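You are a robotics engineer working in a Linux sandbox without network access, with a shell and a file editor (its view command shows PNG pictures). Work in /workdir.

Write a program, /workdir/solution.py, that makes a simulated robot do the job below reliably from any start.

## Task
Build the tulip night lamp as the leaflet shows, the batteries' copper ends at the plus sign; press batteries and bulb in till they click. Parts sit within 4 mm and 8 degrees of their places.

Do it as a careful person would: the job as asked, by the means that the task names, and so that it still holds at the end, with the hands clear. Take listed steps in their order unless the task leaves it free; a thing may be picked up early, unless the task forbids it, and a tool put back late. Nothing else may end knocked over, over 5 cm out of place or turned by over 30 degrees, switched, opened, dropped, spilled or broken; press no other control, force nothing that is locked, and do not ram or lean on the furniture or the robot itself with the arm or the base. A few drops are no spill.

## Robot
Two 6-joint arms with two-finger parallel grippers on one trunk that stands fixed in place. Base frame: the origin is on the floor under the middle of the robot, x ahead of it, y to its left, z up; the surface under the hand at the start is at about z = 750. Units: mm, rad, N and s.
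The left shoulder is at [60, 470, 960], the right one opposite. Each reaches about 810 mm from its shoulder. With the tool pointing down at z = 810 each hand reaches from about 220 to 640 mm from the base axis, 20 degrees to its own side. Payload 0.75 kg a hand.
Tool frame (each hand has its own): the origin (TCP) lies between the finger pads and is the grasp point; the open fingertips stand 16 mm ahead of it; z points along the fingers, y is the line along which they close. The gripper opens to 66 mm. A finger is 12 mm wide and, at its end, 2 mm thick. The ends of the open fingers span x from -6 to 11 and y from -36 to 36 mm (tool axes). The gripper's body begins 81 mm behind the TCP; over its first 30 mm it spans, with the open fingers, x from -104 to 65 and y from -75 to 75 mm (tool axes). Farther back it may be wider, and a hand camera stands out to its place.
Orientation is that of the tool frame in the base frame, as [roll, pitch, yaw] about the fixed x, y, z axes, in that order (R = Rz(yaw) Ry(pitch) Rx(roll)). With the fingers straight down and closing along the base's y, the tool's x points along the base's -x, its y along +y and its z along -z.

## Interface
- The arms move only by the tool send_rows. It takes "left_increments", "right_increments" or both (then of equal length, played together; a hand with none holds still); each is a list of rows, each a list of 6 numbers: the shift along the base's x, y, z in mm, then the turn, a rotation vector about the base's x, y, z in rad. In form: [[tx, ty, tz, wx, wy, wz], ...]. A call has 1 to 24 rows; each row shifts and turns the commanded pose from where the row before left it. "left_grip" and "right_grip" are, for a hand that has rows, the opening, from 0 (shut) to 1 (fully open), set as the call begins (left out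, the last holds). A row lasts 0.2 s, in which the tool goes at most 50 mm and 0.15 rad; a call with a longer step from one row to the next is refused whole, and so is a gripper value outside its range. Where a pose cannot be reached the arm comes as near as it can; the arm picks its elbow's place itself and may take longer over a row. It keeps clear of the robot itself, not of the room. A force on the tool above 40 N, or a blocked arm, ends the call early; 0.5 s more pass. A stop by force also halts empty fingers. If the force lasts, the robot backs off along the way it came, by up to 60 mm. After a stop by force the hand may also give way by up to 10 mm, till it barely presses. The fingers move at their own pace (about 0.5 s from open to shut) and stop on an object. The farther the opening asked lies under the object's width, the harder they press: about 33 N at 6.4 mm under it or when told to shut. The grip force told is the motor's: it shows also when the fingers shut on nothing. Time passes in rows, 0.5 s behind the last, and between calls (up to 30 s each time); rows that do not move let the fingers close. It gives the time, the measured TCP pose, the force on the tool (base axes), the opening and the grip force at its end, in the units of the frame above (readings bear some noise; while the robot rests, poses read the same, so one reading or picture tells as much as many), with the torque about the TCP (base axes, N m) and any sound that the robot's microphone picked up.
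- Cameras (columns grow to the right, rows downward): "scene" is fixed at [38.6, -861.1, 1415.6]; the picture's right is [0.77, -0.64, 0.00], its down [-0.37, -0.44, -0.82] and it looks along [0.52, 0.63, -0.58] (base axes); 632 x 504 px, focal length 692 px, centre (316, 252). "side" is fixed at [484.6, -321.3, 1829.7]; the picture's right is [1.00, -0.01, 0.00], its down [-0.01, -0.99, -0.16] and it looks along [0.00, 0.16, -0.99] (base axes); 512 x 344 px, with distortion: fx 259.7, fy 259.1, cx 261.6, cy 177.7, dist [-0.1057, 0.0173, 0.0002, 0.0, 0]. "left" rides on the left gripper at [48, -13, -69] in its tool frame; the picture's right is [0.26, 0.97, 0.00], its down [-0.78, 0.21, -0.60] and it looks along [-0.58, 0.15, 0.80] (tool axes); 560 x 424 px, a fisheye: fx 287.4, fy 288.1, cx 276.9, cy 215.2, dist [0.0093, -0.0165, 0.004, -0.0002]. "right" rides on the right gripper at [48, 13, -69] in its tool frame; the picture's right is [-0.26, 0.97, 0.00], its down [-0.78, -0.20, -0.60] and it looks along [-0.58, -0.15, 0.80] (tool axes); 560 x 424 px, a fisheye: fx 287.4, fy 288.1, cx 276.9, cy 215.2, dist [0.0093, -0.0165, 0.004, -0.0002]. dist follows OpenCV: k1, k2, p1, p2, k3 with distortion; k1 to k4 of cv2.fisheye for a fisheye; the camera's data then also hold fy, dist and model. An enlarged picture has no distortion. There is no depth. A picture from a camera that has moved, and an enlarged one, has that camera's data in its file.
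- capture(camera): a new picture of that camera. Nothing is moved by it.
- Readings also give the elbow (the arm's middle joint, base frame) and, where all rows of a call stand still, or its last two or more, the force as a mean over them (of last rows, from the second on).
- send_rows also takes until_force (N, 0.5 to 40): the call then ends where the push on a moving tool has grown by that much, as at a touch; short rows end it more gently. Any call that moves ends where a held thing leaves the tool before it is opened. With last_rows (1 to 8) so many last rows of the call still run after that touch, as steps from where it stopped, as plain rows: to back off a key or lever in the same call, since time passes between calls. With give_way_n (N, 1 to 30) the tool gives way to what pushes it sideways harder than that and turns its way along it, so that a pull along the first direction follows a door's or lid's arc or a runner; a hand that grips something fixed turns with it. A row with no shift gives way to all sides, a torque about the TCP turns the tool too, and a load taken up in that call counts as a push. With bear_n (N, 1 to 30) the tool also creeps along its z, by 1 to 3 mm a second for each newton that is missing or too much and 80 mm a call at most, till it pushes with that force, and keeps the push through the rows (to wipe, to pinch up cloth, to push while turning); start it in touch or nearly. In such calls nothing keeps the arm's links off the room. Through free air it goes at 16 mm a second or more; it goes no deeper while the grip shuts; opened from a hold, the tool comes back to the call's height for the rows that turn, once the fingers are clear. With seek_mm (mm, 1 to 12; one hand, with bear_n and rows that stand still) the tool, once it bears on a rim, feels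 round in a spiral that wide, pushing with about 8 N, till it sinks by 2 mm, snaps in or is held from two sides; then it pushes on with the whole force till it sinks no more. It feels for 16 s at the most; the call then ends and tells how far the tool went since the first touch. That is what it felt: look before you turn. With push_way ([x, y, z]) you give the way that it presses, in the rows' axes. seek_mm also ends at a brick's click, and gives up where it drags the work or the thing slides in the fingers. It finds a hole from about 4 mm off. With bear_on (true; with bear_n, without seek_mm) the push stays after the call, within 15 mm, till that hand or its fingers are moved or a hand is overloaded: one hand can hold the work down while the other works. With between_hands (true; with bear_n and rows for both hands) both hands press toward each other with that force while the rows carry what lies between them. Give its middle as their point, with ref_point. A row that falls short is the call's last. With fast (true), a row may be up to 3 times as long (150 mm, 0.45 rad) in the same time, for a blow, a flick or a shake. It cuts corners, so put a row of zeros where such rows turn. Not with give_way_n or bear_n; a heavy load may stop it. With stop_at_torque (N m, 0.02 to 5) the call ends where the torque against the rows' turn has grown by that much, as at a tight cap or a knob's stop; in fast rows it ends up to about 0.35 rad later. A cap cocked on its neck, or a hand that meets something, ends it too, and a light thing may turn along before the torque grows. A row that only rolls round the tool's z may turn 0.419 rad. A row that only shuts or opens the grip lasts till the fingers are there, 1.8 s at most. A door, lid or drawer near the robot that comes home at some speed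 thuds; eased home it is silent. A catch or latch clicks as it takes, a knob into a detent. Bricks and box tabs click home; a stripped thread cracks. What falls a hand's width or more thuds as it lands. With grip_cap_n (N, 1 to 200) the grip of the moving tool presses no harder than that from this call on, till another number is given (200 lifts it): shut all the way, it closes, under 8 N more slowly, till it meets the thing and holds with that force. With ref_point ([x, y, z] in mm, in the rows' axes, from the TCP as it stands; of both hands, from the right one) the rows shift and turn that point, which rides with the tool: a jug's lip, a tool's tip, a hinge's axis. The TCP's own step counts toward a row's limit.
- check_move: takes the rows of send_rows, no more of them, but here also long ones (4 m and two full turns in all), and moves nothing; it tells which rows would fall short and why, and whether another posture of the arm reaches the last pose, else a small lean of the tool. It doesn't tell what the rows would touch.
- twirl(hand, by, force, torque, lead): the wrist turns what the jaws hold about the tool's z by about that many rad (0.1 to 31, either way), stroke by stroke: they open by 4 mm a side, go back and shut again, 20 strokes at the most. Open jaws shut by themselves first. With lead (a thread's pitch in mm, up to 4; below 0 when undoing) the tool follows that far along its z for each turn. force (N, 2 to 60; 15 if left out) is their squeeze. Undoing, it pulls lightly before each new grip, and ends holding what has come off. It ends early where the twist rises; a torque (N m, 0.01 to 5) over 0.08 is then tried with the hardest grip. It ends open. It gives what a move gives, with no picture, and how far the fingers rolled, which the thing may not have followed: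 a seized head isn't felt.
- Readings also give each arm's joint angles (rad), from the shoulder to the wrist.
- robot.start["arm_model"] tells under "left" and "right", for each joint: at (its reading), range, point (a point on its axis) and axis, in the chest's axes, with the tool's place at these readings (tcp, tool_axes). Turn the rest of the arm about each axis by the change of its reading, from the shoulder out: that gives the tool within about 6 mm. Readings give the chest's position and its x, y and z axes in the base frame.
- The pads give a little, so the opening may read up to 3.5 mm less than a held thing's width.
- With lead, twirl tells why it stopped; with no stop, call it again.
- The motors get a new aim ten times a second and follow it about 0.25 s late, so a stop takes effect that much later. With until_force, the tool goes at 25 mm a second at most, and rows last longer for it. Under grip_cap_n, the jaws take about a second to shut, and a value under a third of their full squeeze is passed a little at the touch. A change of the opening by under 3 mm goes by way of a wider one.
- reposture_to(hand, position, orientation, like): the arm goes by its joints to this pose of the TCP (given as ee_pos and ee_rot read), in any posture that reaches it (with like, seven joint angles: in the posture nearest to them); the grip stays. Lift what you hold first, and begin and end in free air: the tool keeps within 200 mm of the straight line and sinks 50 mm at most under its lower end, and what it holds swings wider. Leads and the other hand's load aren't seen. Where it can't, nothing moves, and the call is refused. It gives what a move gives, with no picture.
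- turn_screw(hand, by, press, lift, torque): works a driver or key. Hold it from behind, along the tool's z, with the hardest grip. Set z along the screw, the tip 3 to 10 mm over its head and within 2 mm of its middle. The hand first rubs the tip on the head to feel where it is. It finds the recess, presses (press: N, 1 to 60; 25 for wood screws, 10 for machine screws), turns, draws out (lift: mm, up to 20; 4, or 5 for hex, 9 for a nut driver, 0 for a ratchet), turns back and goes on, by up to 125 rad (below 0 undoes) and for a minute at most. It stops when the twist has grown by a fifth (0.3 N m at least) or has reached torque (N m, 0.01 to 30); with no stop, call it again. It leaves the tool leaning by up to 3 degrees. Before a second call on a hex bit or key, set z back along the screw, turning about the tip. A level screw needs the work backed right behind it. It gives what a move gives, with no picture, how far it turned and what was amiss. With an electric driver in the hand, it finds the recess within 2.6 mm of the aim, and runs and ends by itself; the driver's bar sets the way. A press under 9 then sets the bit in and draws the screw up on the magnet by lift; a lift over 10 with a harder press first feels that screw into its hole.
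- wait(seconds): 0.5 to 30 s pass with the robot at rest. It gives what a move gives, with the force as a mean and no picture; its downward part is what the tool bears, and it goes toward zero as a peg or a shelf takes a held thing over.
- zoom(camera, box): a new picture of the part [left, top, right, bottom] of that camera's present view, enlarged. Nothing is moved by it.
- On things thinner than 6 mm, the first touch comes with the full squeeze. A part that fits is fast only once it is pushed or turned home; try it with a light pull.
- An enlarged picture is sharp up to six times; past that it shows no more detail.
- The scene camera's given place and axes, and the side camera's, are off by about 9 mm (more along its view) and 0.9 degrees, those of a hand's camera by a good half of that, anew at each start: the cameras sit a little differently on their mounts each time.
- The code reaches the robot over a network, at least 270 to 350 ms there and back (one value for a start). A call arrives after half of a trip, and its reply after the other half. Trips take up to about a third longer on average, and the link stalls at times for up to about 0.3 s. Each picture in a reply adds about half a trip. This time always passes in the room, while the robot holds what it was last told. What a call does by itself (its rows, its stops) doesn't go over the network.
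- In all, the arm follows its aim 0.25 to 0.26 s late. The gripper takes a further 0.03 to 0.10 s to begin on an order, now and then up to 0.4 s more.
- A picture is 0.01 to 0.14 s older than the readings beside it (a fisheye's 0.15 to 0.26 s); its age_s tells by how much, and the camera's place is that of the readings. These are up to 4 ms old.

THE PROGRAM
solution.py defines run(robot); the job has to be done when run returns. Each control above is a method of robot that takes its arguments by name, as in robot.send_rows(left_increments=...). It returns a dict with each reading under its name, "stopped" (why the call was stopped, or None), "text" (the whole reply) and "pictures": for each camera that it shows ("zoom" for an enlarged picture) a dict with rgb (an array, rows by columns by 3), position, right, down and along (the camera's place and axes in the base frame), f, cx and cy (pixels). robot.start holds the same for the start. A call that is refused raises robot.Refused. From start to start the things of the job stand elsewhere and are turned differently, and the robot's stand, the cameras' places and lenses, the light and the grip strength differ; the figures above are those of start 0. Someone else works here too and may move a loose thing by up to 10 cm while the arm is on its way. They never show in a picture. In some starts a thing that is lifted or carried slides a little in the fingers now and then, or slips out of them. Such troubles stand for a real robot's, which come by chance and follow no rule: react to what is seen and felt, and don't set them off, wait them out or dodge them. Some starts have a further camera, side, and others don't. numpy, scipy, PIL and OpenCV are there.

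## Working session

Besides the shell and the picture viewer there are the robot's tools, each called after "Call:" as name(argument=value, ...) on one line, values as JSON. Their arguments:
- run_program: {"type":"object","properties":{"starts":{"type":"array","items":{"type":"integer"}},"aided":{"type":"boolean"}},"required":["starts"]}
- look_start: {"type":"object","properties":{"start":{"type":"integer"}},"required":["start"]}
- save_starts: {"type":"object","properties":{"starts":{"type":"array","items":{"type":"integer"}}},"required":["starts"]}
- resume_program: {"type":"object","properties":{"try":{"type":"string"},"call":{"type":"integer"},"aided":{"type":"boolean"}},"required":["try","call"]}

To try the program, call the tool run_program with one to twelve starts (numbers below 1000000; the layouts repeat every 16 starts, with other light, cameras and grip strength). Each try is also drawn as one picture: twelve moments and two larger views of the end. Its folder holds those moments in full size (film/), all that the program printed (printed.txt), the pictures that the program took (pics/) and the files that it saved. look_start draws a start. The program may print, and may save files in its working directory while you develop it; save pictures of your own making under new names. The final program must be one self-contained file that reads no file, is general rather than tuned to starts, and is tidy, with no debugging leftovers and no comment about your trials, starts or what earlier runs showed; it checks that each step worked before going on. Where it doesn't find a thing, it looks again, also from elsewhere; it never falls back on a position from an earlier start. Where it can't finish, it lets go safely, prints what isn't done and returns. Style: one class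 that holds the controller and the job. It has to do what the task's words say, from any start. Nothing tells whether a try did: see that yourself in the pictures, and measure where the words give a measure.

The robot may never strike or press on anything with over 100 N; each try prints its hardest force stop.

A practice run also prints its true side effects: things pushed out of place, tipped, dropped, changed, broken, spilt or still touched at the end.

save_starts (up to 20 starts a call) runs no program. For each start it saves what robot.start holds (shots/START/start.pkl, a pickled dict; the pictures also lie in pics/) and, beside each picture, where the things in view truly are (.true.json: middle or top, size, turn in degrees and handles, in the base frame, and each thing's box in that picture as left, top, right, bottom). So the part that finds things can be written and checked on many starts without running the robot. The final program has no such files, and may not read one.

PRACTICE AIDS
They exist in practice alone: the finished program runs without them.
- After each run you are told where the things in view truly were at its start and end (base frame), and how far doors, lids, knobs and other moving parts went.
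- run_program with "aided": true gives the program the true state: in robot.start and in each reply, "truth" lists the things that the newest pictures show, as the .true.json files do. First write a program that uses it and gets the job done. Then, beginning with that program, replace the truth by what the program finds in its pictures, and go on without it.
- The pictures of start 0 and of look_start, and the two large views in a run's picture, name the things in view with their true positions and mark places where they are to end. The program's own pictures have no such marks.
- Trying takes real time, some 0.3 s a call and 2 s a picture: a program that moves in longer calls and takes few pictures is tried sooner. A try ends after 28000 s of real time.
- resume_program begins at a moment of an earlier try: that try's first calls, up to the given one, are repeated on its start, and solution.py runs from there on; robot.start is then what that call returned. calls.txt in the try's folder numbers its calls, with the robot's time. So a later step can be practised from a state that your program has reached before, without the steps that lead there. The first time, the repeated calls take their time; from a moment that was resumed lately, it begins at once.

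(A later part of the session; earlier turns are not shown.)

View /workdir/runs/017_start11/film.png

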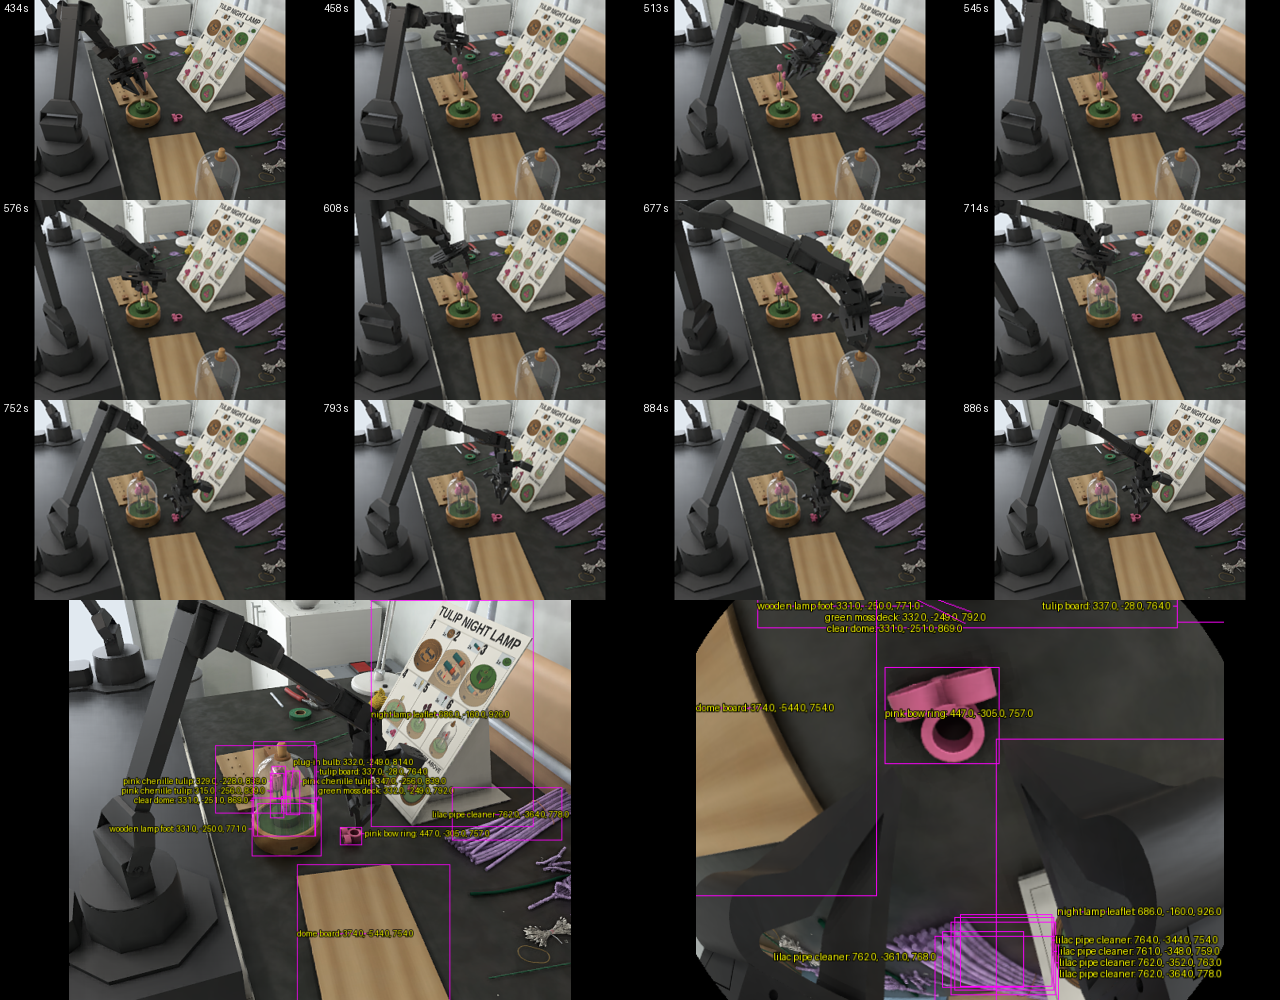

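```bash
cd /workdir && wc -l src/*.py && cat src/a_base.py src/b_solid.py src/c_parts.py
```

```text
  165 src/a_base.py
  130 src/b_solid.py
  133 src/c_parts.py
  271 src/d_vision.py
  147 src/e_reach.py
  744 src/f_job.py
    8 src/g_run.py
 1598 total
"""Builds the tulip night lamp: batteries, deck, bulb, tulips, dome and bow ring go onto the foot.

Each hand first calibrates its joints and camera on things of known shape. Every part is then found by
its colour, posed by fitting its outline, gripped, measured again in the hand and steered to its place.
Lengths are in mm, angles in rad, and poses are 4 x 4 matrices in the base frame.
"""
from functools import lru_cache
from itertools import product
from types import SimpleNamespace as Record

import cv2
import numpy as np
from scipy.linalg import block_diag
from scipy.optimize import least_squares
from scipy.spatial import ConvexHull
from scipy.spatial.transform import Rotation

# ---------------------------------------------------------------- poses

X, Y, Z = np.eye(3)
DOWN = np.diag([-1., 1., -1.])
TABLE = 750.


def unit(v):
    return v / (np.linalg.norm(v, axis=-1, keepdims=True) + 1e-12)


def rot(vector):
    return cv2.Rodrigues(np.asarray(vector, float))[0]


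def rotvec(R):
    return Rotation.from_matrix(R).as_rotvec()


def pose(R=np.eye(3), p=(0, 0, 0)):
    T = np.eye(4)
    T[:3, :3], T[:3, 3] = R, p
    return T


def inv(T):
    return pose(T[:3, :3].T, -T[:3, :3].T @ T[:3, 3])


def apply(T, points):
    return np.asarray(points, float) @ T[:3, :3].T + T[:3, 3]


def shifted(T, by):
    return T + pose(np.eye(3), by) - np.eye(4)


def swung(T, point, by):
    """The pose turned about a point by a rotation vector."""
    return pose(rot(by), point) @ shifted(T, -point)


def twist(x):
    """The pose of six numbers: a shift and a rotation vector."""
    return pose(rot(x[3:]), x[:3])


def untwist(T):
    return np.r_[T[:3, 3], rotvec(T[:3, :3])]


def step_between(A, B):
    """The shift and the turn, in the base's axes, that take one pose to the other."""
    return np.r_[B[:3, 3] - A[:3, 3], rotvec(B[:3, :3] @ A[:3, :3].T)]


def between(A, B, share):
    step = step_between(A, B) * share
    return pose(rot(step[3:]) @ A[:3, :3], A[:3, 3] + step[:3])


def spin(by):
    return pose(rot(Z * by))


def spins(count, period=2 * np.pi):
    return [spin(period * k / count) for k in range(count)]


def frame(z, x=X):
    """The rotation with that z axis whose x axis is nearest to x."""
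    z = unit(np.asarray(z, float))
    y = np.cross(z, x)
    y = unit(y if np.linalg.norm(y) > 1e-6 else np.cross(z, Y + Z / 2))
    return np.stack([np.cross(y, z), y, z], 1)


def angle(a, b):
    return np.arccos(np.clip(unit(a) @ unit(b), -1, 1))


def yaw_of(T):
    return np.arctan2(T[1, 0], T[0, 0])


def wrap(a, period=2 * np.pi):
    return (a + period / 2) % period - period / 2


# ---------------------------------------------------------------- the arms

SHOULDERS = {'right': np.array([60., -470., 960.]), 'left': np.array([60., 470., 960.])}
JOINT_SIGNS = {'right': np.ones(6), 'left': np.array([-1, 1, 1, -1, 1, -1])}
UPPER_ARM, FOREARM, HAND = np.array([59.55, 0., 300.]), 300., 199.7
FLANGE = np.array([[0., 0., 1.], [0., 1., 0.], [-1., 0., 0.]])
LOWEST = np.array([-1.9, -1.2, .3, -2.7, .2, -2.95])
HIGHEST = np.array([1.9, 1.15, 2.85, 2.7, 2.1, 2.95])
STIFFNESS = np.array([150, 270, 220, 45, 135, 45]) * 1000.


def chain(shoulder, q):
    """The tool's pose at the joint angles q, with each joint's axis and a point on it."""
    waist = rot(Z * q[0])
    elbow = shoulder + waist @ rot(Y * q[1]) @ UPPER_ARM
    forearm = waist @ rot(Y * (q[1] + q[2] - np.pi / 2))
    wrist = elbow + forearm[:, 0] * FOREARM
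    rolled = forearm @ rot(X * q[3])
    flange = rolled @ rot(Y * q[4]) @ rot(X * q[5])
    axes = np.array([Z, waist[:, 1], waist[:, 1], forearm[:, 0], rolled[:, 1], flange[:, 0]])
    points = np.array([shoulder, shoulder, elbow, wrist, wrist, wrist])
    return pose(flange @ FLANGE, wrist + flange[:, 0] * HAND), axes, points


def forward(shoulder, q):
    return chain(shoulder, q)[0]


def jacobian(shoulder, q, point=None):
    """How a point that rides with the tool, and the tool's axes, move with each joint."""
    T, axes, points = chain(shoulder, q)
    return np.vstack([np.cross(axes, (T[:3, 3] if point is None else point) - points).T, axes.T])


def inverse(shoulder, T):
    """The joint angles for a tool pose, or for many, elbow up; a pose out of reach gives a stretched arm."""
    x, y, z = np.moveaxis(T[..., :3, 3] - HAND * T[..., :3, 2] - shoulder, -1, 0)
    upper = np.linalg.norm(UPPER_ARM)
    d = np.clip(np.sqrt(x * x + y * y + z * z), 30, upper + FOREARM - .01)
    rise = np.arctan2(z, np.hypot(x, y))
    at_shoulder = np.arccos((upper ** 2 + d * d - FOREARM ** 2) / (2 * upper * d))
    at_wrist = np.arccos((FOREARM ** 2 + d * d - upper ** 2) / (2 * FOREARM * d))
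    q0 = np.arctan2(y, x)
    q1 = np.pi / 2 - rise - at_shoulder - np.arctan2(UPPER_ARM[0], UPPER_ARM[2])
    q2 = np.pi / 2 - q1 - rise + at_wrist
    forearm = Rotation.from_euler('ZY', np.stack([q0, at_wrist - rise], -1)).as_matrix()
    M = np.swapaxes(forearm, -1, -2) @ T[..., :3, :3] @ FLANGE.T
    return np.stack([q0, q1, q2, np.arctan2(M[..., 1, 0], -M[..., 2, 0]), np.arccos(np.clip(M[..., 0, 0], -1, 1)),
                     np.arctan2(M[..., 0, 1], M[..., 0, 2])], -1)


def joints_read(hand, reply):
    """The joint angles that best agree with both the coarse joint readings and the finer pose reading."""
    q = np.delete(reply[hand + '_joint angles'], 2) * JOINT_SIGNS[hand]
    told = pose(Rotation.from_euler('xyz', reply[hand + '_ee_rot']).as_matrix(), reply[hand + '_ee_pos'])
    weights = 1 / np.array([.12, .12, .12, .002, .002, .002])
    system = np.vstack([jacobian(SHOULDERS[hand], q) * weights[:, None], np.eye(6) / .00053])
    miss = step_between(forward(SHOULDERS[hand], q), told)
    return q + np.linalg.lstsq(system, np.r_[miss * weights, np.zeros(6)], rcond=None)[0]

# ---------------------------------------------------------------- solids and their outlines

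CELLS = 5


def piece(kind, outline, T, height=0., merges=False):
    """A polygon [(a, b, colour of the side that follows)], anticlockwise, turned or drawn along z."""
    corners = np.array([p[:2] for p in outline], float)
    low, high = corners.min(0) - 1, corners.max(0) + 1
    filled = np.zeros((((high - low) * CELLS).astype(int) + 1)[::-1], np.uint8)
    cv2.fillPoly(filled, [np.round((corners - low) * CELLS * 16).astype(np.int32)], 1, shift=4)
    if kind == 'lathe':
        centre, radius = Z * (low[1] + high[1]) / 2, np.hypot(high[0], (high[1] - low[1]) / 2)
        filled[:, :CELLS] = filled[:, CELLS:CELLS + 1] * (low[0] == -1)
    else:
        centre, radius = np.r_[low + high, height] / 2, np.linalg.norm(np.r_[high - low, height]) / 2
    outer, inner = (cv2.distanceTransform(image, cv2.DIST_L2, 5) for image in (1 - filled, filled))
    sides = np.roll(corners, -1, 0) - corners
    return Record(kind=kind, corners=corners, colours=[p[2] for p in outline], T=T, back=inv(T), height=height,
                  merges=merges, grid=(outer - inner + filled) / CELLS, low=low, centre=apply(T, centre),
                  radius=radius, lengths=np.linalg.norm(sides, axis=1), along=unit(sides),
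                  normals=unit(sides)[:, ::-1] * (1, -1))


def lathe(profile, T=np.eye(4), merges=False):
    return piece('lathe', profile, T, merges=merges)


def prism(outline, colour, height, T=np.eye(4), merges=True):
    return piece('prism', [(a, b, colour) for a, b in outline], T, height, merges)


def box(low, high, colour, merges=True):
    (x0, y0, z0), (x1, y1, z1) = np.minimum(low, high), np.maximum(low, high)
    return prism([(x0, y0), (x1, y0), (x1, y1), (x0, y1)], colour, z1 - z0, pose(p=Z * z0), merges)


def distance(part, points):
    """How far points lie outside a piece; inside it, the figure is negative."""
    x, y, z = np.moveaxis(apply(part.back, points), -1, 0)
    a, b = (np.hypot(x, y), z) if part.kind == 'lathe' else (x, y)
    a, b = (a - part.low[0]) * CELLS, (b - part.low[1]) * CELLS
    i, j = np.clip(a, 0, part.grid.shape[1] - 1), np.clip(b, 0, part.grid.shape[0] - 1)
    d = part.grid[(j + .5).astype(int), (i + .5).astype(int)]
    beyond = np.hypot(a - i, b - j) / CELLS
    d = np.where(beyond > 0, np.hypot(d, beyond), d)
    if part.kind == 'lathe':
        return d
    over = abs(z - part.height / 2) - part.height / 2
    return np.where((d > 0) & (over > 0), np.hypot(d, over), np.maximum(d, over))


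def pierced(part, points, rays, steps, among):
    """Which of the rays from the points enter a piece."""
    hit = among & (np.linalg.norm(np.cross(part.centre - points, rays), axis=1) < part.radius)
    hit[hit] = (distance(part, points[hit, None] + rays[hit, None] * steps[:, None]) < -.09).any(1)
    return hit


def spread(a, b, step):
    n = max(1, int(round(np.linalg.norm(b - a) / step)))
    return a + (b - a) * ((np.arange(n) + .5) / n)[:, None]


def turned(v, a):
    return np.stack([v[..., 0] * np.cos(a), v[..., 0] * np.sin(a), v[..., 1] + 0 * a], -1)


def lathe_edges(part, eye, step):
    """Yields points, tangents, outward directions and the inner colour of the edges facing the eye."""
    for i, (r, z) in enumerate(part.corners):
        before, after = part.colours[i - 1], part.colours[i]
        if r > 0 and (before or after):
            n = max(16, int(2 * np.pi * r / step))
            a = np.arange(n) * 2 * np.pi / n
            points, tangents = turned(part.corners[i], a), turned(X[:2], a + np.pi / 2)
            rays = unit(eye - points)
            f0, f1 = ((turned(part.normals[k], a) * rays).sum(1) for k in (i - 1, i))
            convex = part.along[i - 1] @ part.normals[i] > 0
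            crease = (f0 > .1) & (f1 > .1) & (before != after) & bool(before and after)
            for keep, way, colour in (((f0 > 0) & (f1 <= 0) & convex | crease, part.along[i - 1], before),
                                      ((f1 > 0) & (f0 <= 0) & convex, -part.along[i], after)):
                if colour:
                    yield points[keep], tangents[keep], turned(way, a)[keep], colour
        nr, nz = part.normals[i]
        cosine = (nr * r - nz * (eye[2] - z)) / (nr * np.hypot(eye[0], eye[1]) + 1e-9)
        if after and nr > .05 and abs(cosine) < 1:
            flat = spread(part.corners[i], part.corners[i] + part.along[i] * part.lengths[i], step)
            for side in (-1, 1):
                a = np.full(len(flat), np.arctan2(eye[1], eye[0]) + side * np.arccos(cosine))
                yield turned(flat, a), turned(part.along[i], a), turned(part.normals[i], a), after


def prism_edges(part, eye, step):
    facing = ((eye[:2] - part.corners) * part.normals).sum(1) > 0
    caps = ((0., eye[2] < 0, -Z), (part.height, eye[2] > part.height, Z))
    for i, corner in enumerate(part.corners):
        a, along, out = np.r_[corner, 0], np.r_[part.along[i], 0], np.r_[part.normals[i], 0]
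        lines = [(a + Z * z, a + Z * z + along * part.lengths[i], along, out if seen else normal)
                 for z, seen, normal in caps if seen != facing[i]]
        if facing[i] != facing[i - 1] and part.height > 1:
            lines.append((a, a + Z * part.height, Z, -along if facing[i] else np.r_[part.along[i - 1], 0]))
        for start, end, tangent, way in lines if part.colours[i] else ():
            points = spread(start, end, step)
            yield points, np.tile(tangent, (len(points), 1)), np.tile(way, (len(points), 1)), part.colours[i]


def outline(shape, eye, others=()):
    """The edges of a shape that can be seen from the eye, past the others [(shape, its pose)]."""
    found, eye = [], np.linalg.solve(shape.squash, eye)
    for part in shape.pieces:
        trace = lathe_edges if part.kind == 'lathe' else prism_edges
        for points, tangents, ways, colour in trace(part, apply(part.back, eye), shape.step):
            R = part.T[:3, :3].T
            found.append((apply(part.T, points), tangents @ R, ways @ R, np.full(len(points), colour, 'U8'),
                          np.full(len(points), part.merges)))
    points, tangents, ways, colours, merges = (np.concatenate(column) for column in zip(*found))
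    rays = unit(eye - points)
    ways = unit(np.cross(rays, tangents)) * np.sign((np.cross(rays, tangents) * ways).sum(1))[:, None]
    steps = np.geomspace(.8, 2 * shape.radius, 32)
    keep = np.ones(len(points), bool)
    for part in shape.pieces:
        keep &= ~pierced(part, points + .1 * ways, rays, steps, keep)
        if part.merges:
            keep &= ~pierced(part, points + .5 * ways, -rays, steps - .8, merges & (colours == part.colours[1]))
    for other, T in others:
        for part in other.pieces:
            keep &= ~pierced(part, apply(inv(T), points), rays @ T[:3, :3], np.geomspace(1.5, 160, 64), keep)
    return (*(vectors[keep] @ shape.squash for vectors in (points, tangents, ways)), colours[keep])

# ---------------------------------------------------------------- the things on the table

ROUND = 36
PLUS = (35.3, 2.6, 10.7)
RACK = np.array([(x, 41, 8) for x in (-75, 0, 75)])
DECK_HOLES = [rot(Z * a) @ X * 20.1 for a in np.radians([90, 210, 330])]


def solid(pieces, step=2., fuzz=0., turns=1, sign=None, rests=(), marks=(), headings=1):
    """A shape, and what tells it in a picture.

    step spaces the points of its outline and fuzz tells how ragged its pink edges are. It looks the same after
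    each of so many turns about z. sign is the colour, radius and place of its most telling patch, rests are
    the ways it can lie on the table, each with the number of headings to try, and marks are coloured points
    that tell which of so many headings it has.
    """
    skin = []
    for part in pieces:
        sides = zip(part.corners, np.roll(part.corners, -1, 0))
        a, b = np.vstack([part.corners] + [spread(start, end, 15) for start, end in sides]).T
        if part.kind == 'lathe':
            skin += [apply(part.T @ turn, np.c_[a, 0 * a, b]) for turn in spins(12)]
        else:
            skin += [apply(part.T, np.c_[a, b, 0 * a + z]) for z in (0, part.height)]
    skin = np.vstack(skin)
    hull = skin[ConvexHull(skin).vertices]
    skin = skin[np.unique(np.round(skin / 8), axis=0, return_index=True)[1]]
    middle = (hull.min(0) + hull.max(0)) / 2
    return Record(pieces=pieces, step=step, fuzz=fuzz, turns=turns, sign=sign, rests=rests, marks=marks,
                  headings=headings, skin=skin, hull=hull, middle=middle, squash=np.eye(3),
                  radius=np.linalg.norm(hull - middle, axis=1).max())


def squashed(shape, way, share):
    """The shape pressed together along a direction, to a share of its width."""
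    return Record(**{**vars(shape), 'squash': np.eye(3) - (1 - share) * np.outer(way, way)})


def standing(height, headings):
    return pose(p=Z * height), headings


def lying(height, rise):
    return pose(frame([np.cos(rise), 0, np.sin(rise)], Z), Z * height), 24


def foot_shape():
    pieces = [lathe([(0, 0, None), (63.5, 0, None), (66, 2.5, 'wood'), (66, 40.8, 'wood'), (64, 43, 'wood'),
                     (58.9, 43, 'wood'), (56.9, 41.4, 'wood'), (56.9, 30, None), (52.5, 30, None),
                     (52.5, 10.7, None), (0, 10.7, None)])]
    for y in (-21, 21):
        pieces.append(box((-26.1, y - 3.9, 10.7), (26.1, y + 3.9, 12.2), 'black'))
        for end in (-1, 1):
            pieces.append(box((26.1 * end, y - 7.2, 10.7), (28.9 * end, y + 7.2, 23.4), 'black'))
            pieces += [box((17.3 * end, y + 7.8 * side, 10.7), (22.7 * end, y + 9.9 * side, 20.9), 'black')
                       for side in (-1, 1)]
    arm = np.array([(5.4, -2), (5.4, 2), (2, 2)])
    plus = np.vstack([arm @ rot(Z * k * np.pi / 2)[:2, :2].T for k in range(4)]) + PLUS[:2]
    strips = [(x, y, 12.2) for x in (-12, -4, 4, 12) for y in (-21, 21)]
    return solid(pieces + [prism(plus, 'red', .2, pose(p=Z * 10.7))], sign=('wood', 60, Z * 30),
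                 rests=[standing(0, 1)], marks=[('black', strips), ('red', [PLUS] * 8)], headings=120)


def closed_foot_shape():
    """The foot once the deck hides its inside."""
    return solid(foot_shape().pieces[:1], turns=ROUND, sign=('wood', 60, Z * 30), rests=[standing(0, 1)])


def board_shape():
    pegs = [box((x - 3, y - 1.5, 8), (x + 3, y + 1.5, 14), None) for x in (-90, -50, -15, 25) for y in (-41, -60)]
    pieces = [box((-120, -85, 0), (120, 85, 8), 'wood', False), box((-87, 29, 8), (87, 53, 28), 'wood'),
              box((73, -62, 8), (97, -38, 22), 'wood'), box((67, -10, 8), (83, 6, 16), None)]
    return solid(pieces + pegs, 4., sign=('wood', 95, Z * 8), rests=[standing(0, 24)],
                 marks=[('pink', [hole + 91 * Z for hole in RACK])], headings=2)


def leaflet_shape():
    slope = pose(frame([-.84, 0, .55], -Y))
    hem = piece('prism', [(-140, 0, 'white'), (140, 0, 'white'), (140, 120, None), (-140, 120, 'white')], slope, .5)
    return solid([hem, prism([(2, 0), (243, 0), (243, 352), (232, 352)], None, 280, pose(rot(X * np.pi / 2), Y * 140))], 6.)


def deck_shape():
    body = lathe([(2.2, 0, None), (56.1, 0, 'green'), (56.1, 4, 'green'), (27.8, 4, 'green'), (27.8, 24, 'green'),
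                  (27, 24, None), (26, 24, None), (26, 17, None), (14, 17, None), (14, 24, None), (13, 24, 'green'),
                  (7.2, 24, 'gold'), (4.5, 24, 'green'), (2.2, 20.7, 'hole')])
    bush = [(2.2, 17, None), (6, 17, None), (6, 24, None), (4.3, 24, 'green'), (2.2, 20.7, 'hole')]
    return solid([body] + [lathe(bush, pose(p=hole)) for hole in DECK_HOLES], turns=3, sign=('green', 50, Z * 10),
                 rests=[standing(4, 1)], marks=[('hole', [hole + Z * 21.5 for hole in DECK_HOLES])], headings=40)


def battery_shape():
    return solid([lathe([(0, -25, 'teal'), (6.7, -25, 'teal'), (7.05, -24.6, 'teal'), (7.05, 9.1, 'copper'),
                         (7.05, 23.2, 'copper'), (6.7, 23.6, 'any'), (0, 23.6, None)])],
                 1., turns=ROUND, sign=('teal', 10, Z * -8), rests=[lying(10, 0)])


def bulb_shape():
    return solid([lathe([(0, 0, 'gold'), (.9, 0, 'gold'), (2.05, 2, 'gold'), (2.05, 14.1, 'white'),
                         (6.45, 14.1, 'white'), (6.45, 25.9, 'white'), (5.9, 25.9, 'cream'), (8, 31.5, 'cream'),
                         (8, 40.4, 'cream'), (5, 45.2, 'cream'), (0, 45.2, None)])],
                 1., turns=ROUND, sign=('cream', 8, Z * 35), rests=[lying(8, .09)])


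def tulip_shape():
    head = [(3.9, 75), (8.8, 80), (11.3, 85), (12.4, 91), (11.2, 97), (9.8, 102), (8.2, 105)]
    stem = [(0, 0), (.6, 0), (1.95, 2.5), (1.95, 69)]
    return solid([lathe([(r, z, 'stem') for r, z in stem] + [(r, z, 'pink') for r, z in head] + [(0, 105, None)])],
                 1., 1.2, ROUND, sign=('pink', 13, Z * 91), rests=[standing(7, 1), lying(4, .11)])


def dome_shape():
    crown = [(55.5 * np.cos(a), 85.5 + 55.5 * np.sin(a), 'glass') for a in np.linspace(0, 1.08, 6)]
    return solid([lathe([(0, 0, None), (55.5, 0, 'glass')] + crown + [(15, 138.9, None), (0, 138.9, None)]),
                  lathe([(0, 139, 'wood'), (15, 139, 'wood'), (15, 142.7, 'wood'), (7.9, 142.7, 'wood'),
                         (7.9, 165.1, 'wood'), (5.8, 168, 'wood'), (0, 168, None)])],
                 turns=ROUND, sign=('knob', 13, Z * 150), rests=[(pose(rot(Y * .08), Z * 7), 8)])


def ring_shape():
    a = np.arange(16) * np.pi / 8
    loops = [prism(np.c_[x + 10.65 * np.cos(a), 9 + 7.5 * np.sin(a)], 'pink', 12.05,
                   pose(rot(X * np.pi / 2), Y * -11.65)) for x in (-11.8, 11.8)]
    tube = lathe([(8.75, 0, 'pink'), (13.55, 0, 'pink'), (13.55, 14, 'pink'), (8.75, 14, 'pink')], merges=True)
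    return solid([tube] + loops, 1., sign=('pink', 20, (0, -8, 10)), rests=[standing(4, 24)])


SHAPES = {'foot': foot_shape(), 'lamp': closed_foot_shape(), 'board': board_shape(), 'deck': deck_shape(),
          'battery': battery_shape(), 'bulb': bulb_shape(), 'tulip': tulip_shape(), 'dome': dome_shape(),
          'ring': ring_shape(), 'leaflet': leaflet_shape(),
          'stand': solid([box((-300, -560, 0), (190, 560, 835), None)]),
          'unseen': solid([box((620, -500, 0), (900, 500, 1150), None)])}
```

```bash
cd /workdir && cat src/d_vision.py src/e_reach.py
```

```text
# ---------------------------------------------------------------- pictures


def ramp(x, zero, one):
    return np.clip((x - zero) / (one - zero), 0, 1)


def band(x, a, b, c, d):
    return ramp(x, a, b) * ramp(x, d, c)


COLOURS = {
    'wood': lambda h, s, v: band(h, 14, 22, 42, 52) * ramp(s, .22, .36) * ramp(v, .08, .16),
    'knob': lambda h, s, v: band(h, 14, 22, 40, 48) * ramp(s, .26, .55) * ramp(v, .12, .25),
    'black': lambda h, s, v: ramp(s + v, .8, .58),
    'red': lambda h, s, v: band(h, -20, -10, 8, 16) * ramp(s, .45, .6) * ramp(v, .12, .2),
    'green': lambda h, s, v: band(h, 75, 90, 130, 145) * ramp(s, .2, .32) * ramp(v, .05, .1),
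    'stem': lambda h, s, v: band(h, 112, 128, 165, 178) * ramp(s, .2, .35) * ramp(v, .04, .09),
    'hole': lambda h, s, v: 1 - v,
    'teal': lambda h, s, v: band(h, 162, 174, 198, 210) * ramp(s, .22, .38) * ramp(v, .06, .12),
    'copper': lambda h, s, v: band(h, 0, 8, 23, 29) * ramp(s, .42, .58) * ramp(v, .12, .22),
    'pink': lambda h, s, v: band(h, -48, -38, -14, -4) * ramp(s, .18, .3) * ramp(v, .1, .2),
    'gold': lambda h, s, v: band(h, 28, 36, 62, 75) * ramp(s, .22, .4) * ramp(v, .12, .22),
    'cream': lambda h, s, v: band(h, 36, 43, 65, 85) * band(s, .05, .12, .4, .55) * ramp(v, .25, .42),
    'white': lambda h, s, v: ramp(s, .2, .1) * ramp(v, .25, .42),
    'glass': lambda h, s, v: np.sqrt(v * (1 - s)),
    'any': lambda h, s, v: .6 + 0 * v,
}


def member(colour, rgb):
    """How well each pixel fits a colour's name, from 0 to 1."""
    h, s, v = cv2.split(cv2.cvtColor(rgb.astype(np.float32) / 255, cv2.COLOR_RGB2HSV))
    return COLOURS[colour](np.where(h > 270, h - 360, h), s, v).astype(np.float32)


def colour_gains(rgb):
    """The gains that take the cast out of a camera's greys."""
    pixels = cv2.GaussianBlur(rgb.astype(np.float32), (0, 0), 2).reshape(-1, 3)
    greys = pixels[(np.ptp(pixels, axis=1) < .2 * pixels.max(1)) & (pixels.max(1) > 25)]
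    return np.median(greys.mean(1, keepdims=True) / greys, 0) * np.float32([1, 1.01, .99])


def tint(view, colour, blur):
    """Where a view shows a colour, blurred by so many pixels."""
    key = colour, round(max(.6, blur), 1)
    if key not in view.tints:
        view.tints[key] = cv2.GaussianBlur(member(colour, view.tone) * (1 - view.mask), (0, 0), key[1])
    return view.tints[key]


def lens_of(picture):
    return Record(f=np.array([picture['f'], picture.get('fy', picture['f'])]),
                  centre=np.array([picture['cx'], picture['cy']]),
                  k=np.array(picture['dist']) if picture.get('model') == 'fisheye' else None)


def camera_of(picture):
    u, _, vt = np.linalg.svd(np.array([picture[axis] for axis in ('right', 'down', 'along')]).T)
    return pose(u @ vt, picture['position'])


def bend(k, t):
    return t * (1 + t ** 2 * (k[0] + t ** 2 * (k[1] + t ** 2 * (k[2] + t ** 2 * k[3]))))


def project(lens, points):
    """Pixels of points given in the camera's axes."""
    flat, depth = points[..., :2], points[..., 2:]
    if lens.k is None:
        return flat / np.maximum(depth, 1e-3) * lens.f + lens.centre
    r = np.linalg.norm(flat, axis=-1, keepdims=True) + 1e-9
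    return flat / r * bend(lens.k, np.arctan2(r, depth)) * lens.f + lens.centre


def pixels_of(view, points):
    return project(view.lens, apply(inv(view.T), points))


def rays_of(view, pixels):
    """Directions of sight, in the base frame."""
    flat = (np.asarray(pixels, float) - view.lens.centre) / view.lens.f
    r = np.linalg.norm(flat, axis=-1, keepdims=True) + 1e-9
    t = np.arctan(r) if view.lens.k is None else r - (bend(view.lens.k, r) - r)
    return np.concatenate([flat / r * np.sin(t), np.cos(t)], -1) @ view.T[:3, :3].T


def sample(image, pixels, outside=None):
    at = np.asarray(pixels, np.float32)
    border = dict(borderMode=cv2.BORDER_REPLICATE) if outside is None else dict(borderValue=outside)
    return cv2.remap(image, at[..., 0], at[..., 1], cv2.INTER_LINEAR, **border)


def covered(view, pixels):
    """Whether pixels lie outside the picture or behind the fingers."""
    return sample(view.mask, pixels, 1.) > .3


# ---------------------------------------------------------------- fitting a shape to pictures

FINEST = .7
FEWEST = 10
ALIKE = 8


def find_edges(view, shape, T, reach, others):
    """For each point of the shape's outline, the likeliest edge within reach pixels across it."""
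    seen = inv(view.T) @ T
    points, tangents, ways, colours = outline(shape, inv(seen)[:3, 3], [(s, inv(T) @ P) for s, P in others])
    pixels = project(view.lens, apply(seen, points))
    keep = ~covered(view, pixels[None])[0] if len(points) else np.zeros(0, bool)
    if keep.sum() < 8:
        return None
    points, tangents, ways, colours, pixels = (a[keep] for a in (points, tangents, ways, colours, pixels))
    across = unit(project(view.lens, apply(seen, points + .05 * tangents)) - pixels)[:, ::-1] * (1, -1)
    across *= np.sign(((project(view.lens, apply(seen, points + .05 * ways)) - pixels) * across).sum(1))[:, None]
    offsets = np.arange(-int(2 * reach) - 7, int(2 * reach) + 8) / 2
    tone = sample(view.tone, pixels[:, None] + across[:, None] * offsets[None, :, None])
    fits = np.zeros(tone.shape[:2], np.float32)
    for colour in set(colours):
        fits[colours == colour] = member(colour, tone[colours == colour])
    slope = np.linalg.norm(tone[:, 7:-3] - tone[:, 3:-7], axis=2)
    worth = (slope / (slope + 12) * fits[:, :-10] * (1 - .7 * fits[:, 10:]))[:, 1:-1]
    worth *= (slope[:, 1:-1] >= slope[:, :-2]) & (slope[:, 1:-1] > slope[:, 2:])
    offsets = offsets[6:-6]
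    best, row = np.argmax(worth * np.exp(-.7 * (offsets / reach) ** 2), 1), np.arange(len(points))
    a, b, c = (slope[row, best + i] for i in range(3))
    offset = offsets[best] + np.clip(.25 * (a - c) / np.minimum(a - 2 * b + c, -1e-6), -.25, .25)
    return Record(points=points, across=across, colours=colours, worth=worth[row, best],
                  targets=pixels + across * offset[:, None])


def misfit(view, edges, T):
    """The edges' distances from the outline, and how these change with the shape's pose."""
    seen = inv(view.T) @ T
    pixels = project(view.lens, apply(seen, edges.points))
    moved = project(view.lens, apply(seen, edges.points + .01 * np.eye(3)[:, None]))
    G = ((moved - pixels) * edges.across).sum(2).T / .01
    return ((edges.targets - pixels) * edges.across).sum(1), np.hstack([G, np.cross(edges.points, G)])


def coarser(view, point, grain):
    """The view with pixels no finer than grain mm at the point; its own grain is told."""
    own = np.linalg.norm(point - view.T[:3, 3]) / view.lens.f[0]
    k = min(1., own / grain)
    tone, mask = (cv2.resize(image, None, fx=k, fy=k, interpolation=cv2.INTER_AREA)
                  for image in (view.tone, view.mask))
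    lens = Record(f=view.lens.f * k, centre=(view.lens.centre + .5) * k - .5, k=view.lens.k)
    return Record(lens=lens, T=view.T, tone=tone, mask=mask, tints={}, grain=own / k)


def fit(views, shape, T, error, spreads, others=(), pivot=np.eye(4)):
    """The shape's pose, as the first view has it, that best explains the edges in all the views.

    It is drawn toward the pose T, which is up to error mm off and is trusted to the six spreads along and about
    the axes of a pivot in its own frame. Each further camera may be a little off, and each view may swell or
    shrink the outline.
    """
    plays = [1e-3] + [1. if view.arm is views[0].arm else 3. for view in views[1:]]
    spreads = np.concatenate([spreads] + [[play, play, play, .5, .5] for play in plays])
    start, own = T, np.zeros((len(views), 5))
    trust = block_diag(pivot[:3, :3].T, pivot[:3, :3].T, np.eye(own.size))
    trust[:3, 3:6] = np.cross(pivot[:3, 3], pivot[:3, :3].T)
    trust /= spreads[:, None]
    for reach in [error, *np.geomspace(error, FINEST, 2 + int(1.6 * np.log(error / FINEST))), FINEST]:
        scaled = [coarser(view, apply(T, shape.middle), reach / 4) for view in views]
        found = [find_edges(view, shape, shifted(T, slip), max(2.5, (reach + shape.fuzz) / view.grain), others)
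                 for view, slip in zip(scaled, own[:, :3])]
        for width in (2.5, 1.5, 1.):
            off = inv(start) @ T
            rates = [trust @ block_diag(off[:3, :3], off[:3, :3], np.eye(own.size))]
            misses = [-np.r_[untwist(inv(pivot) @ off @ pivot), own.ravel()] / spreads]
            for i, (view, edges) in enumerate(zip(scaled, found)):
                if edges is None:
                    continue
                r, J = misfit(view, edges, shifted(T, own[i, :3]))
                fuzzy = (edges.colours == 'pink') & (shape.fuzz > 0)
                blur = np.hypot(1, fuzzy * shape.fuzz / view.grain)
                edges.good = (abs(r) < np.maximum(1.3 * blur, .45 / view.grain)) & (edges.worth > .07)
                swell = np.c_[~fuzzy, fuzzy] * blur[:, None]
                r -= swell @ own[i, 3:]
                weight = np.sqrt(np.minimum(3 * edges.worth, 1) / ALIKE) / (1 + (r / width / blur) ** 2) / blur
                rate = np.c_[J, np.kron(np.eye(len(views))[i], np.c_[J[:, :3] @ T[:3, :3].T, swell])]
                rates.append(rate * weight[:, None])
                misses.append(r * weight)
            rates = np.vstack(rates)
            doubt = np.linalg.inv(rates.T @ rates)
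            step = doubt @ rates.T @ np.concatenate(misses)
            T, own = T @ twist(step[:6]), own + step[6:].reshape(-1, 5)
    good, colours = (found[0].good, found[0].colours) if found[0] else np.zeros((2, 0))
    shares = [good[colours == colour].sum() / ((colours == colour).sum() + FEWEST) for colour in set(colours)]
    return Record(T=T, view=views[0], share=good.sum() / (len(good) + FEWEST), even=np.mean(shares or [0]),
                  count=len(good), doubt=doubt[:6, :6], edges=found, slips=own[:, :3], scaled=scaled)


def likeness(view, shape, poses, width):
    """How well the shape's colours fill its outline, for many poses that look much alike."""
    seen = inv(view.T) @ np.asarray(poses)
    points, _, ways, colours = outline(shape, inv(seen[len(seen) // 2])[:3, 3])
    pick = slice(None, None, max(1, len(points) // 120))
    points, ways, colours = points[pick], ways[pick], colours[pick]
    total = np.zeros(len(seen))
    for colour, sign in product(set(colours) - {'any'}, (1, -1)):
        at = (points - sign * width * ways)[colours == colour]
        pixels = project(view.lens, np.einsum('kij,nj->kni', seen[:, :3, :3], at) + seen[:, None, :3, 3])
        total += sign * sample(tint(view, colour, width / 2 / view.grain), pixels, 0.).sum(1)
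    return total / max(1, len(points))


def search(view, shape, starts, error, count=1, turn=0.):
    """The few poses at which the shape's colours match best, each within error mm and a turn of one of the starts."""
    middle = apply(starts[0], shape.middle)
    steps, scaled, found = np.linspace(-error, error, 11), coarser(view, middle, error / 16), []
    shifts = np.array(list(product(steps, steps, steps[2::3]))) @ frame(middle - view.T[:3, 3]).T
    for T in starts:
        poses = np.tile(T, (len(shifts), 1, 1))
        poses[:, :3, 3] += shifts
        scores = likeness(scaled, shape, poses, min(error / 4, 2.5 * shape.step))
        found.append((scores.max(), poses[scores.argmax()]))
    best = [T for _, T in sorted(found, key=lambda item: -item[0])[:count]]
    if error < 9:
        return best
    turns = {-2 * turn / 3, 0, 2 * turn / 3}
    return [search(view, shape, [swung(T, apply(T, shape.middle), Z * a) for a in turns], error / 3, 1, turn / 3)[0]
            for T in best]


def turn_to_marks(view, shape, T):
    """The pose turned about its axis if that clearly brings the shape's marks onto their colours."""
    poses = T @ np.array(spins(shape.headings, 2 * np.pi / shape.turns))
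    scaled, total = coarser(view, T[:3, 3], .5), 0
    for colour, points in shape.marks:
        pixels = pixels_of(scaled, np.array([apply(P, points) for P in poses]))
        total += sample(tint(scaled, colour, 1.5 / scaled.grain), pixels, 0.).sum(1)
    total[0] += .1 + .25 * np.ptp(total)
    return poses[np.argmax(total)]


def patches(view, colour, radius, level):
    """Places at a level where the view shows a patch of that colour and about that size, best first."""
    cell = max(2.5, radius / 8)
    xs, ys = np.arange(170, 700, cell), np.arange(-330, 330, cell) + view.T[1, 3]
    grid = np.stack(np.broadcast_arrays(xs[:, None], ys[None], level), -1)
    image = sample(tint(view, colour, .6), pixels_of(view, grid), 0.)
    inside, around = (cv2.GaussianBlur(image, (0, 0), k * radius / cell) for k in (.6, 1.5))
    score = inside - around
    peaks = np.argwhere((score > .04) & (score == cv2.dilate(score, np.ones((int(2 * radius / cell),) * 2))))
    return [grid[i, j] for i, j in sorted(peaks, key=lambda peak: -score[tuple(peak)])]


def recognise(view, shape, starts, error, others, spreads):
    """The best fit of a shape from any of the starts, which differ in heading; its marks then set the heading."""
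    starts = search(view, shape, starts, error, 3, np.pi / len(starts) * (len(starts) > 1))
    best = max((fit([view], shape, T, 3 + shape.radius / 20, spreads, others=others) for T in starts),
               key=lambda result: result.share)
    if shape.marks:
        best = fit([view], shape, turn_to_marks(view, shape, best.T), 2, spreads, others=others)
    return best


def unexplained(view, point, colour, others):
    """Whether none of the others is in front of a point, and none of that colour behind it."""
    eye = view.T[:3, 3]
    line = np.linspace(eye, point + (point - eye) * (point[2] - TABLE) / (eye[2] - point[2]), 200)
    for shape, T in others:
        alike = shape.sign and shape.sign[0] == colour.replace('knob', 'wood')
        points = apply(inv(T), line if alike else line[line[:, 2] >= point[2]])
        if any(distance(part, points).min() < (6 if alike else 1) for part in shape.pieces):
            return False
    return True

# ---------------------------------------------------------------- the gripper and the room around it

OPEN = 66.
FINGER = [np.array([(x, y, z) for z, across, through in sections for x in across for y in through], float)
          for sections in ([(16, (-5, 10), (0, 2.5)), (-32, (-21, 20), (5.5, 24)), (-54, (-26, 22), (8, 25))],
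                           [(-34, (0, 22), (5.5, 24)), (-42, (0, 28), (6, 25)), (-50, (0, 28), (7, 25)),
                            (-66, (-24, 21), (8, 25))])]


def blend(points, count):
    """Points along all straight lines between the given ones."""
    share = np.linspace(0, 1, count)[:, None, None, None]
    return (points[:, None] * share + points[None] * (1 - share)).reshape(-1, points.shape[1])


def finger_mask(lens, mount, gap, size):
    """The pixels of a hand's camera that its fingers or its lens's rim cover."""
    mask = np.ones(size, np.uint8)
    cv2.circle(mask, tuple(int(c) for c in lens.centre), 296, 0, -1)
    for corners, side in product(FINGER, (-1, 1)):
        pixels = project(lens, apply(inv(mount), blend((corners + Y * gap / 2) * (1, side, 1), 7)))
        cv2.fillConvexPoly(mask, cv2.convexHull(np.round(pixels).astype(np.int32)), 1)
    return cv2.dilate(mask, np.ones((5, 5), np.uint8)).astype(np.float32)


@lru_cache
def gripper(hand, gap):
    """Balls (x, y, z, radius) that fill the gripper, in the tool's axes."""
    finger = []
    for back in (1, 4, 8, 13, 20, 30, 42, 58, 76):
        inner, outer = .117 * back, min(2.2 + .47 * back, 26)
        r = (outer - inner) / 2
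        row = np.linspace(max(-5.5 - .29 * back, -25) + r, min(10.5 + .22 * back, 26) - r, 5 if back < 10 else 3)
        finger += [(x, gap / 2 + inner + r, 16 - back, r) for x in row]
    body = [(x, y, -92, 14) for x in (-10, 10) for y in range(-63, 64, 21)]
    body += [(x, y, z, 19) for x, z in ((-50, -116), (-72, -119), (-89, -109)) for y in (-10, 10)]
    body += [(x, 13 if hand == 'right' else -13, z, r) for x, z, r in ((51, -80, 16), (30, -87, 10))]
    body += [(-10, 0, -120, 32), (-6, 0, -160, 38), (0, 0, -200, 42)]
    return np.vstack([finger, np.array(finger) * (1, -1, 1, 1), body])


def arm_balls(shoulder, tools, balls):
    """For each tool pose, the tool's balls and those of the forearm, in the base frame."""
    q = inverse(shoulder, tools)
    elbows = shoulder + Rotation.from_euler('ZY', q[:, :2]).apply(UPPER_ARM)
    forearm = np.linspace(tools[:, :3, 3] - HAND * tools[:, :3, 2], elbows, 6, axis=1)[:, 1:]
    centres = np.concatenate([balls[..., :3] @ tools[:, :3, :3].swapaxes(1, 2) + tools[:, None, :3, 3], forearm], 1)
    sizes = np.c_[np.broadcast_to(balls[..., 3], (len(q), balls.shape[-2])), np.full((len(q), 5), 42)]
    return np.dstack([centres, sizes])


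def room(balls, things, floor=TABLE, enough=30.):
    """Each ball's gap to the floor and the things, as far as it is not more than enough."""
    centres, sizes = balls[..., :3].reshape(-1, 3), balls[..., 3].ravel()
    gaps = np.minimum(centres[:, 2] - sizes - floor, enough)
    for thing in things:
        hull = apply(thing.T, thing.shape.hull)
        close = np.flatnonzero(np.maximum(hull.min(0) - centres, centres - hull.max(0)).max(1) < gaps + sizes)
        local = apply(inv(thing.T), centres[close])
        for part in thing.shape.pieces if len(close) else []:
            near = np.linalg.norm(local - part.centre, axis=1) - part.radius < gaps[close] + sizes[close]
            gaps[close[near]] = np.minimum(gaps[close[near]], distance(part, local[near]) - sizes[close[near]])
    return gaps.reshape(balls.shape[:-1])


def strain(shoulder, T):
    """How awkward a tool pose is for an arm; infinite means out of reach."""
    q = inverse(shoulder, T)
    stretch = np.linalg.norm(T[..., :3, 3] - HAND * T[..., :3, 2] - shoulder, axis=-1)
    spare = np.minimum(q - LOWEST, HIGHEST - q)
    cost = ((np.maximum(0, stretch - 555) / 25) ** 2 + 2 * (np.maximum(0, 1 - spare / .35) ** 2).sum(-1)
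            + .1 * q[..., 3] ** 2 + .05 * q[..., 5] ** 2)
    return np.where((stretch > 596) | (spare.min(-1) < 0), np.inf, cost)


def dead_band(shoulder, q):
    """How far each joint's aim runs ahead of it before it moves."""
    T, _, points = chain(shoulder, q)
    lever = np.hypot(*(points[3] + 80 * T[:3, 2] - shoulder)[:2])
    return np.array([3, 6 + lever / 52, 6.2, 3.8, 4, 2.6]) / 1000


def slant(shoulder, T):
    """A way down to a pose on which none of the three big joints rests: the joints' rates and the shift."""
    J = jacobian(shoulder, inverse(shoulder, T), T[:3, 3] - HAND * T[:3, 2])[:3, :3]
    levers = np.linalg.norm(J, axis=0)
    down = np.linalg.solve(J, -Z) * levers
    rates = np.where(down < -1e-6, -1, 1) * np.maximum(abs(down), .3) / levers
    return rates, J @ rates


def sweep(shoulder, vias, step):
    """Joint angles through the vias, setting off and stopping gently, with at most step mm from one to the next."""
    path = []
    for a, b in zip(vias, vias[1:]):
        poses = [forward(shoulder, q) for q in np.linspace(a, b, 7)]
        length = 6 * max(np.linalg.norm(step_between(A, B) * [1, 1, 1, 260, 260, 260]) for A, B in zip(poses, poses[1:]))
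        count = int(np.ceil(length / step)) + 2 if length > .1 else 0
        pace = np.minimum(np.minimum(np.arange(count), np.arange(count)[::-1]) + 1, 3)
        path += [a + (b - a) * share for share in np.cumsum(pace) / max(1, pace.sum())]
    return path


# ---------------------------------------------------------------- ways to hold the parts


def holds(width, point, depth, leans, openings=(12, 6), headings=(0,)):
    """Tool poses in a part's frame that pinch it at a point, so deep along the fingers.

    At a lean of 0 the fingers point down the part's axis; a positive lean lowers the camera. Each lean, in
    degrees, comes with its cost.
    """
    found = []
    for (lean, cost), (rank, opening), heading in product(leans.items(), enumerate(openings), headings):
        R = rot(Z * np.radians(heading)) @ rot(-Y * np.radians(lean)) @ DOWN
        found.append(Record(T=pose(R, point - R @ (2.5, 0, depth)), point=point, width=width,
                            gap=min(OPEN, width + opening), cost=cost + 1.5 * rank))
    return found


def handling(ways, reach_in, entry, hover, push=0, within=1., squeeze=200, give=6):
    """How a part is handled.

    The fingers go reach_in mm straight down around it. It goes the last entry mm straight down into its seat
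    and is carried there no lower than hover mm above it; push is the most force its click may take, and it
    has to be within so many mm of the seat's axis. The fingers press with at most squeeze N, under which the
    opening may read give mm less than the part's width.
    """
    return Record(holds=ways, reach_in=reach_in, entry=entry, hover=hover, push=push, within=within,
                  squeeze=squeeze, give=give)


HANDLING = {
    'battery': handling([hold for tilt, depth in ((0, 11), (15, 12), (30, 13.5), (45, 15))
                         for hold in holds(14, Z * 0, depth, {side * 90 + way * tilt: (tilt / 25) ** 2
                                                              for side in (-1, 1) for way in (-1, 1)})], 14, 14, 45, 30, .6),
    'deck': handling(holds(55.6, Z * 16, 10, {0: .3, 12: 0, 24: .5, 36: 2}, (11,), range(0, 120, 15)), 18, 16, 40),
    'bulb': handling(holds(16, Z * 35, 12.5, {45: 1, 55: 0, 65: .2, 75: 1, 90: 1.5, 110: 1, 130: 2,
                                                  -45: 4, -60: 3, -75: 2.5, -90: 1.5, -110: 1, -130: 2}), 14, 17, 42, 30),
    'tulip': handling(holds(25, Z * 91, 7, {0: .6, 15: .1, 25: 0, 35: .2, 45: .8, 55: 2, 70: 4}, (11, 5)),
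                      26, 26, 62, squeeze=12, give=17),
    'dome': handling(holds(15.8, Z * 157, 7, {0: 1, 12: .3, 22: 0, 32: .4, 42: 1.5}, (20,)), 22, 12, 120),
    'ring': handling(holds(27, np.array([0, 2.5, 8]), 12, {0: 0, 15: 0, 30: .8, -15: .4, -30: 1.5}, headings=(90, 270))
                     + holds(37, np.array([0, -5, 8]), 12, {0: 1.5, 15: 1.5, 30: 2, -15: 2, -30: 3}, headings=(0, 180)),
                     16, 28, 52),
}
```

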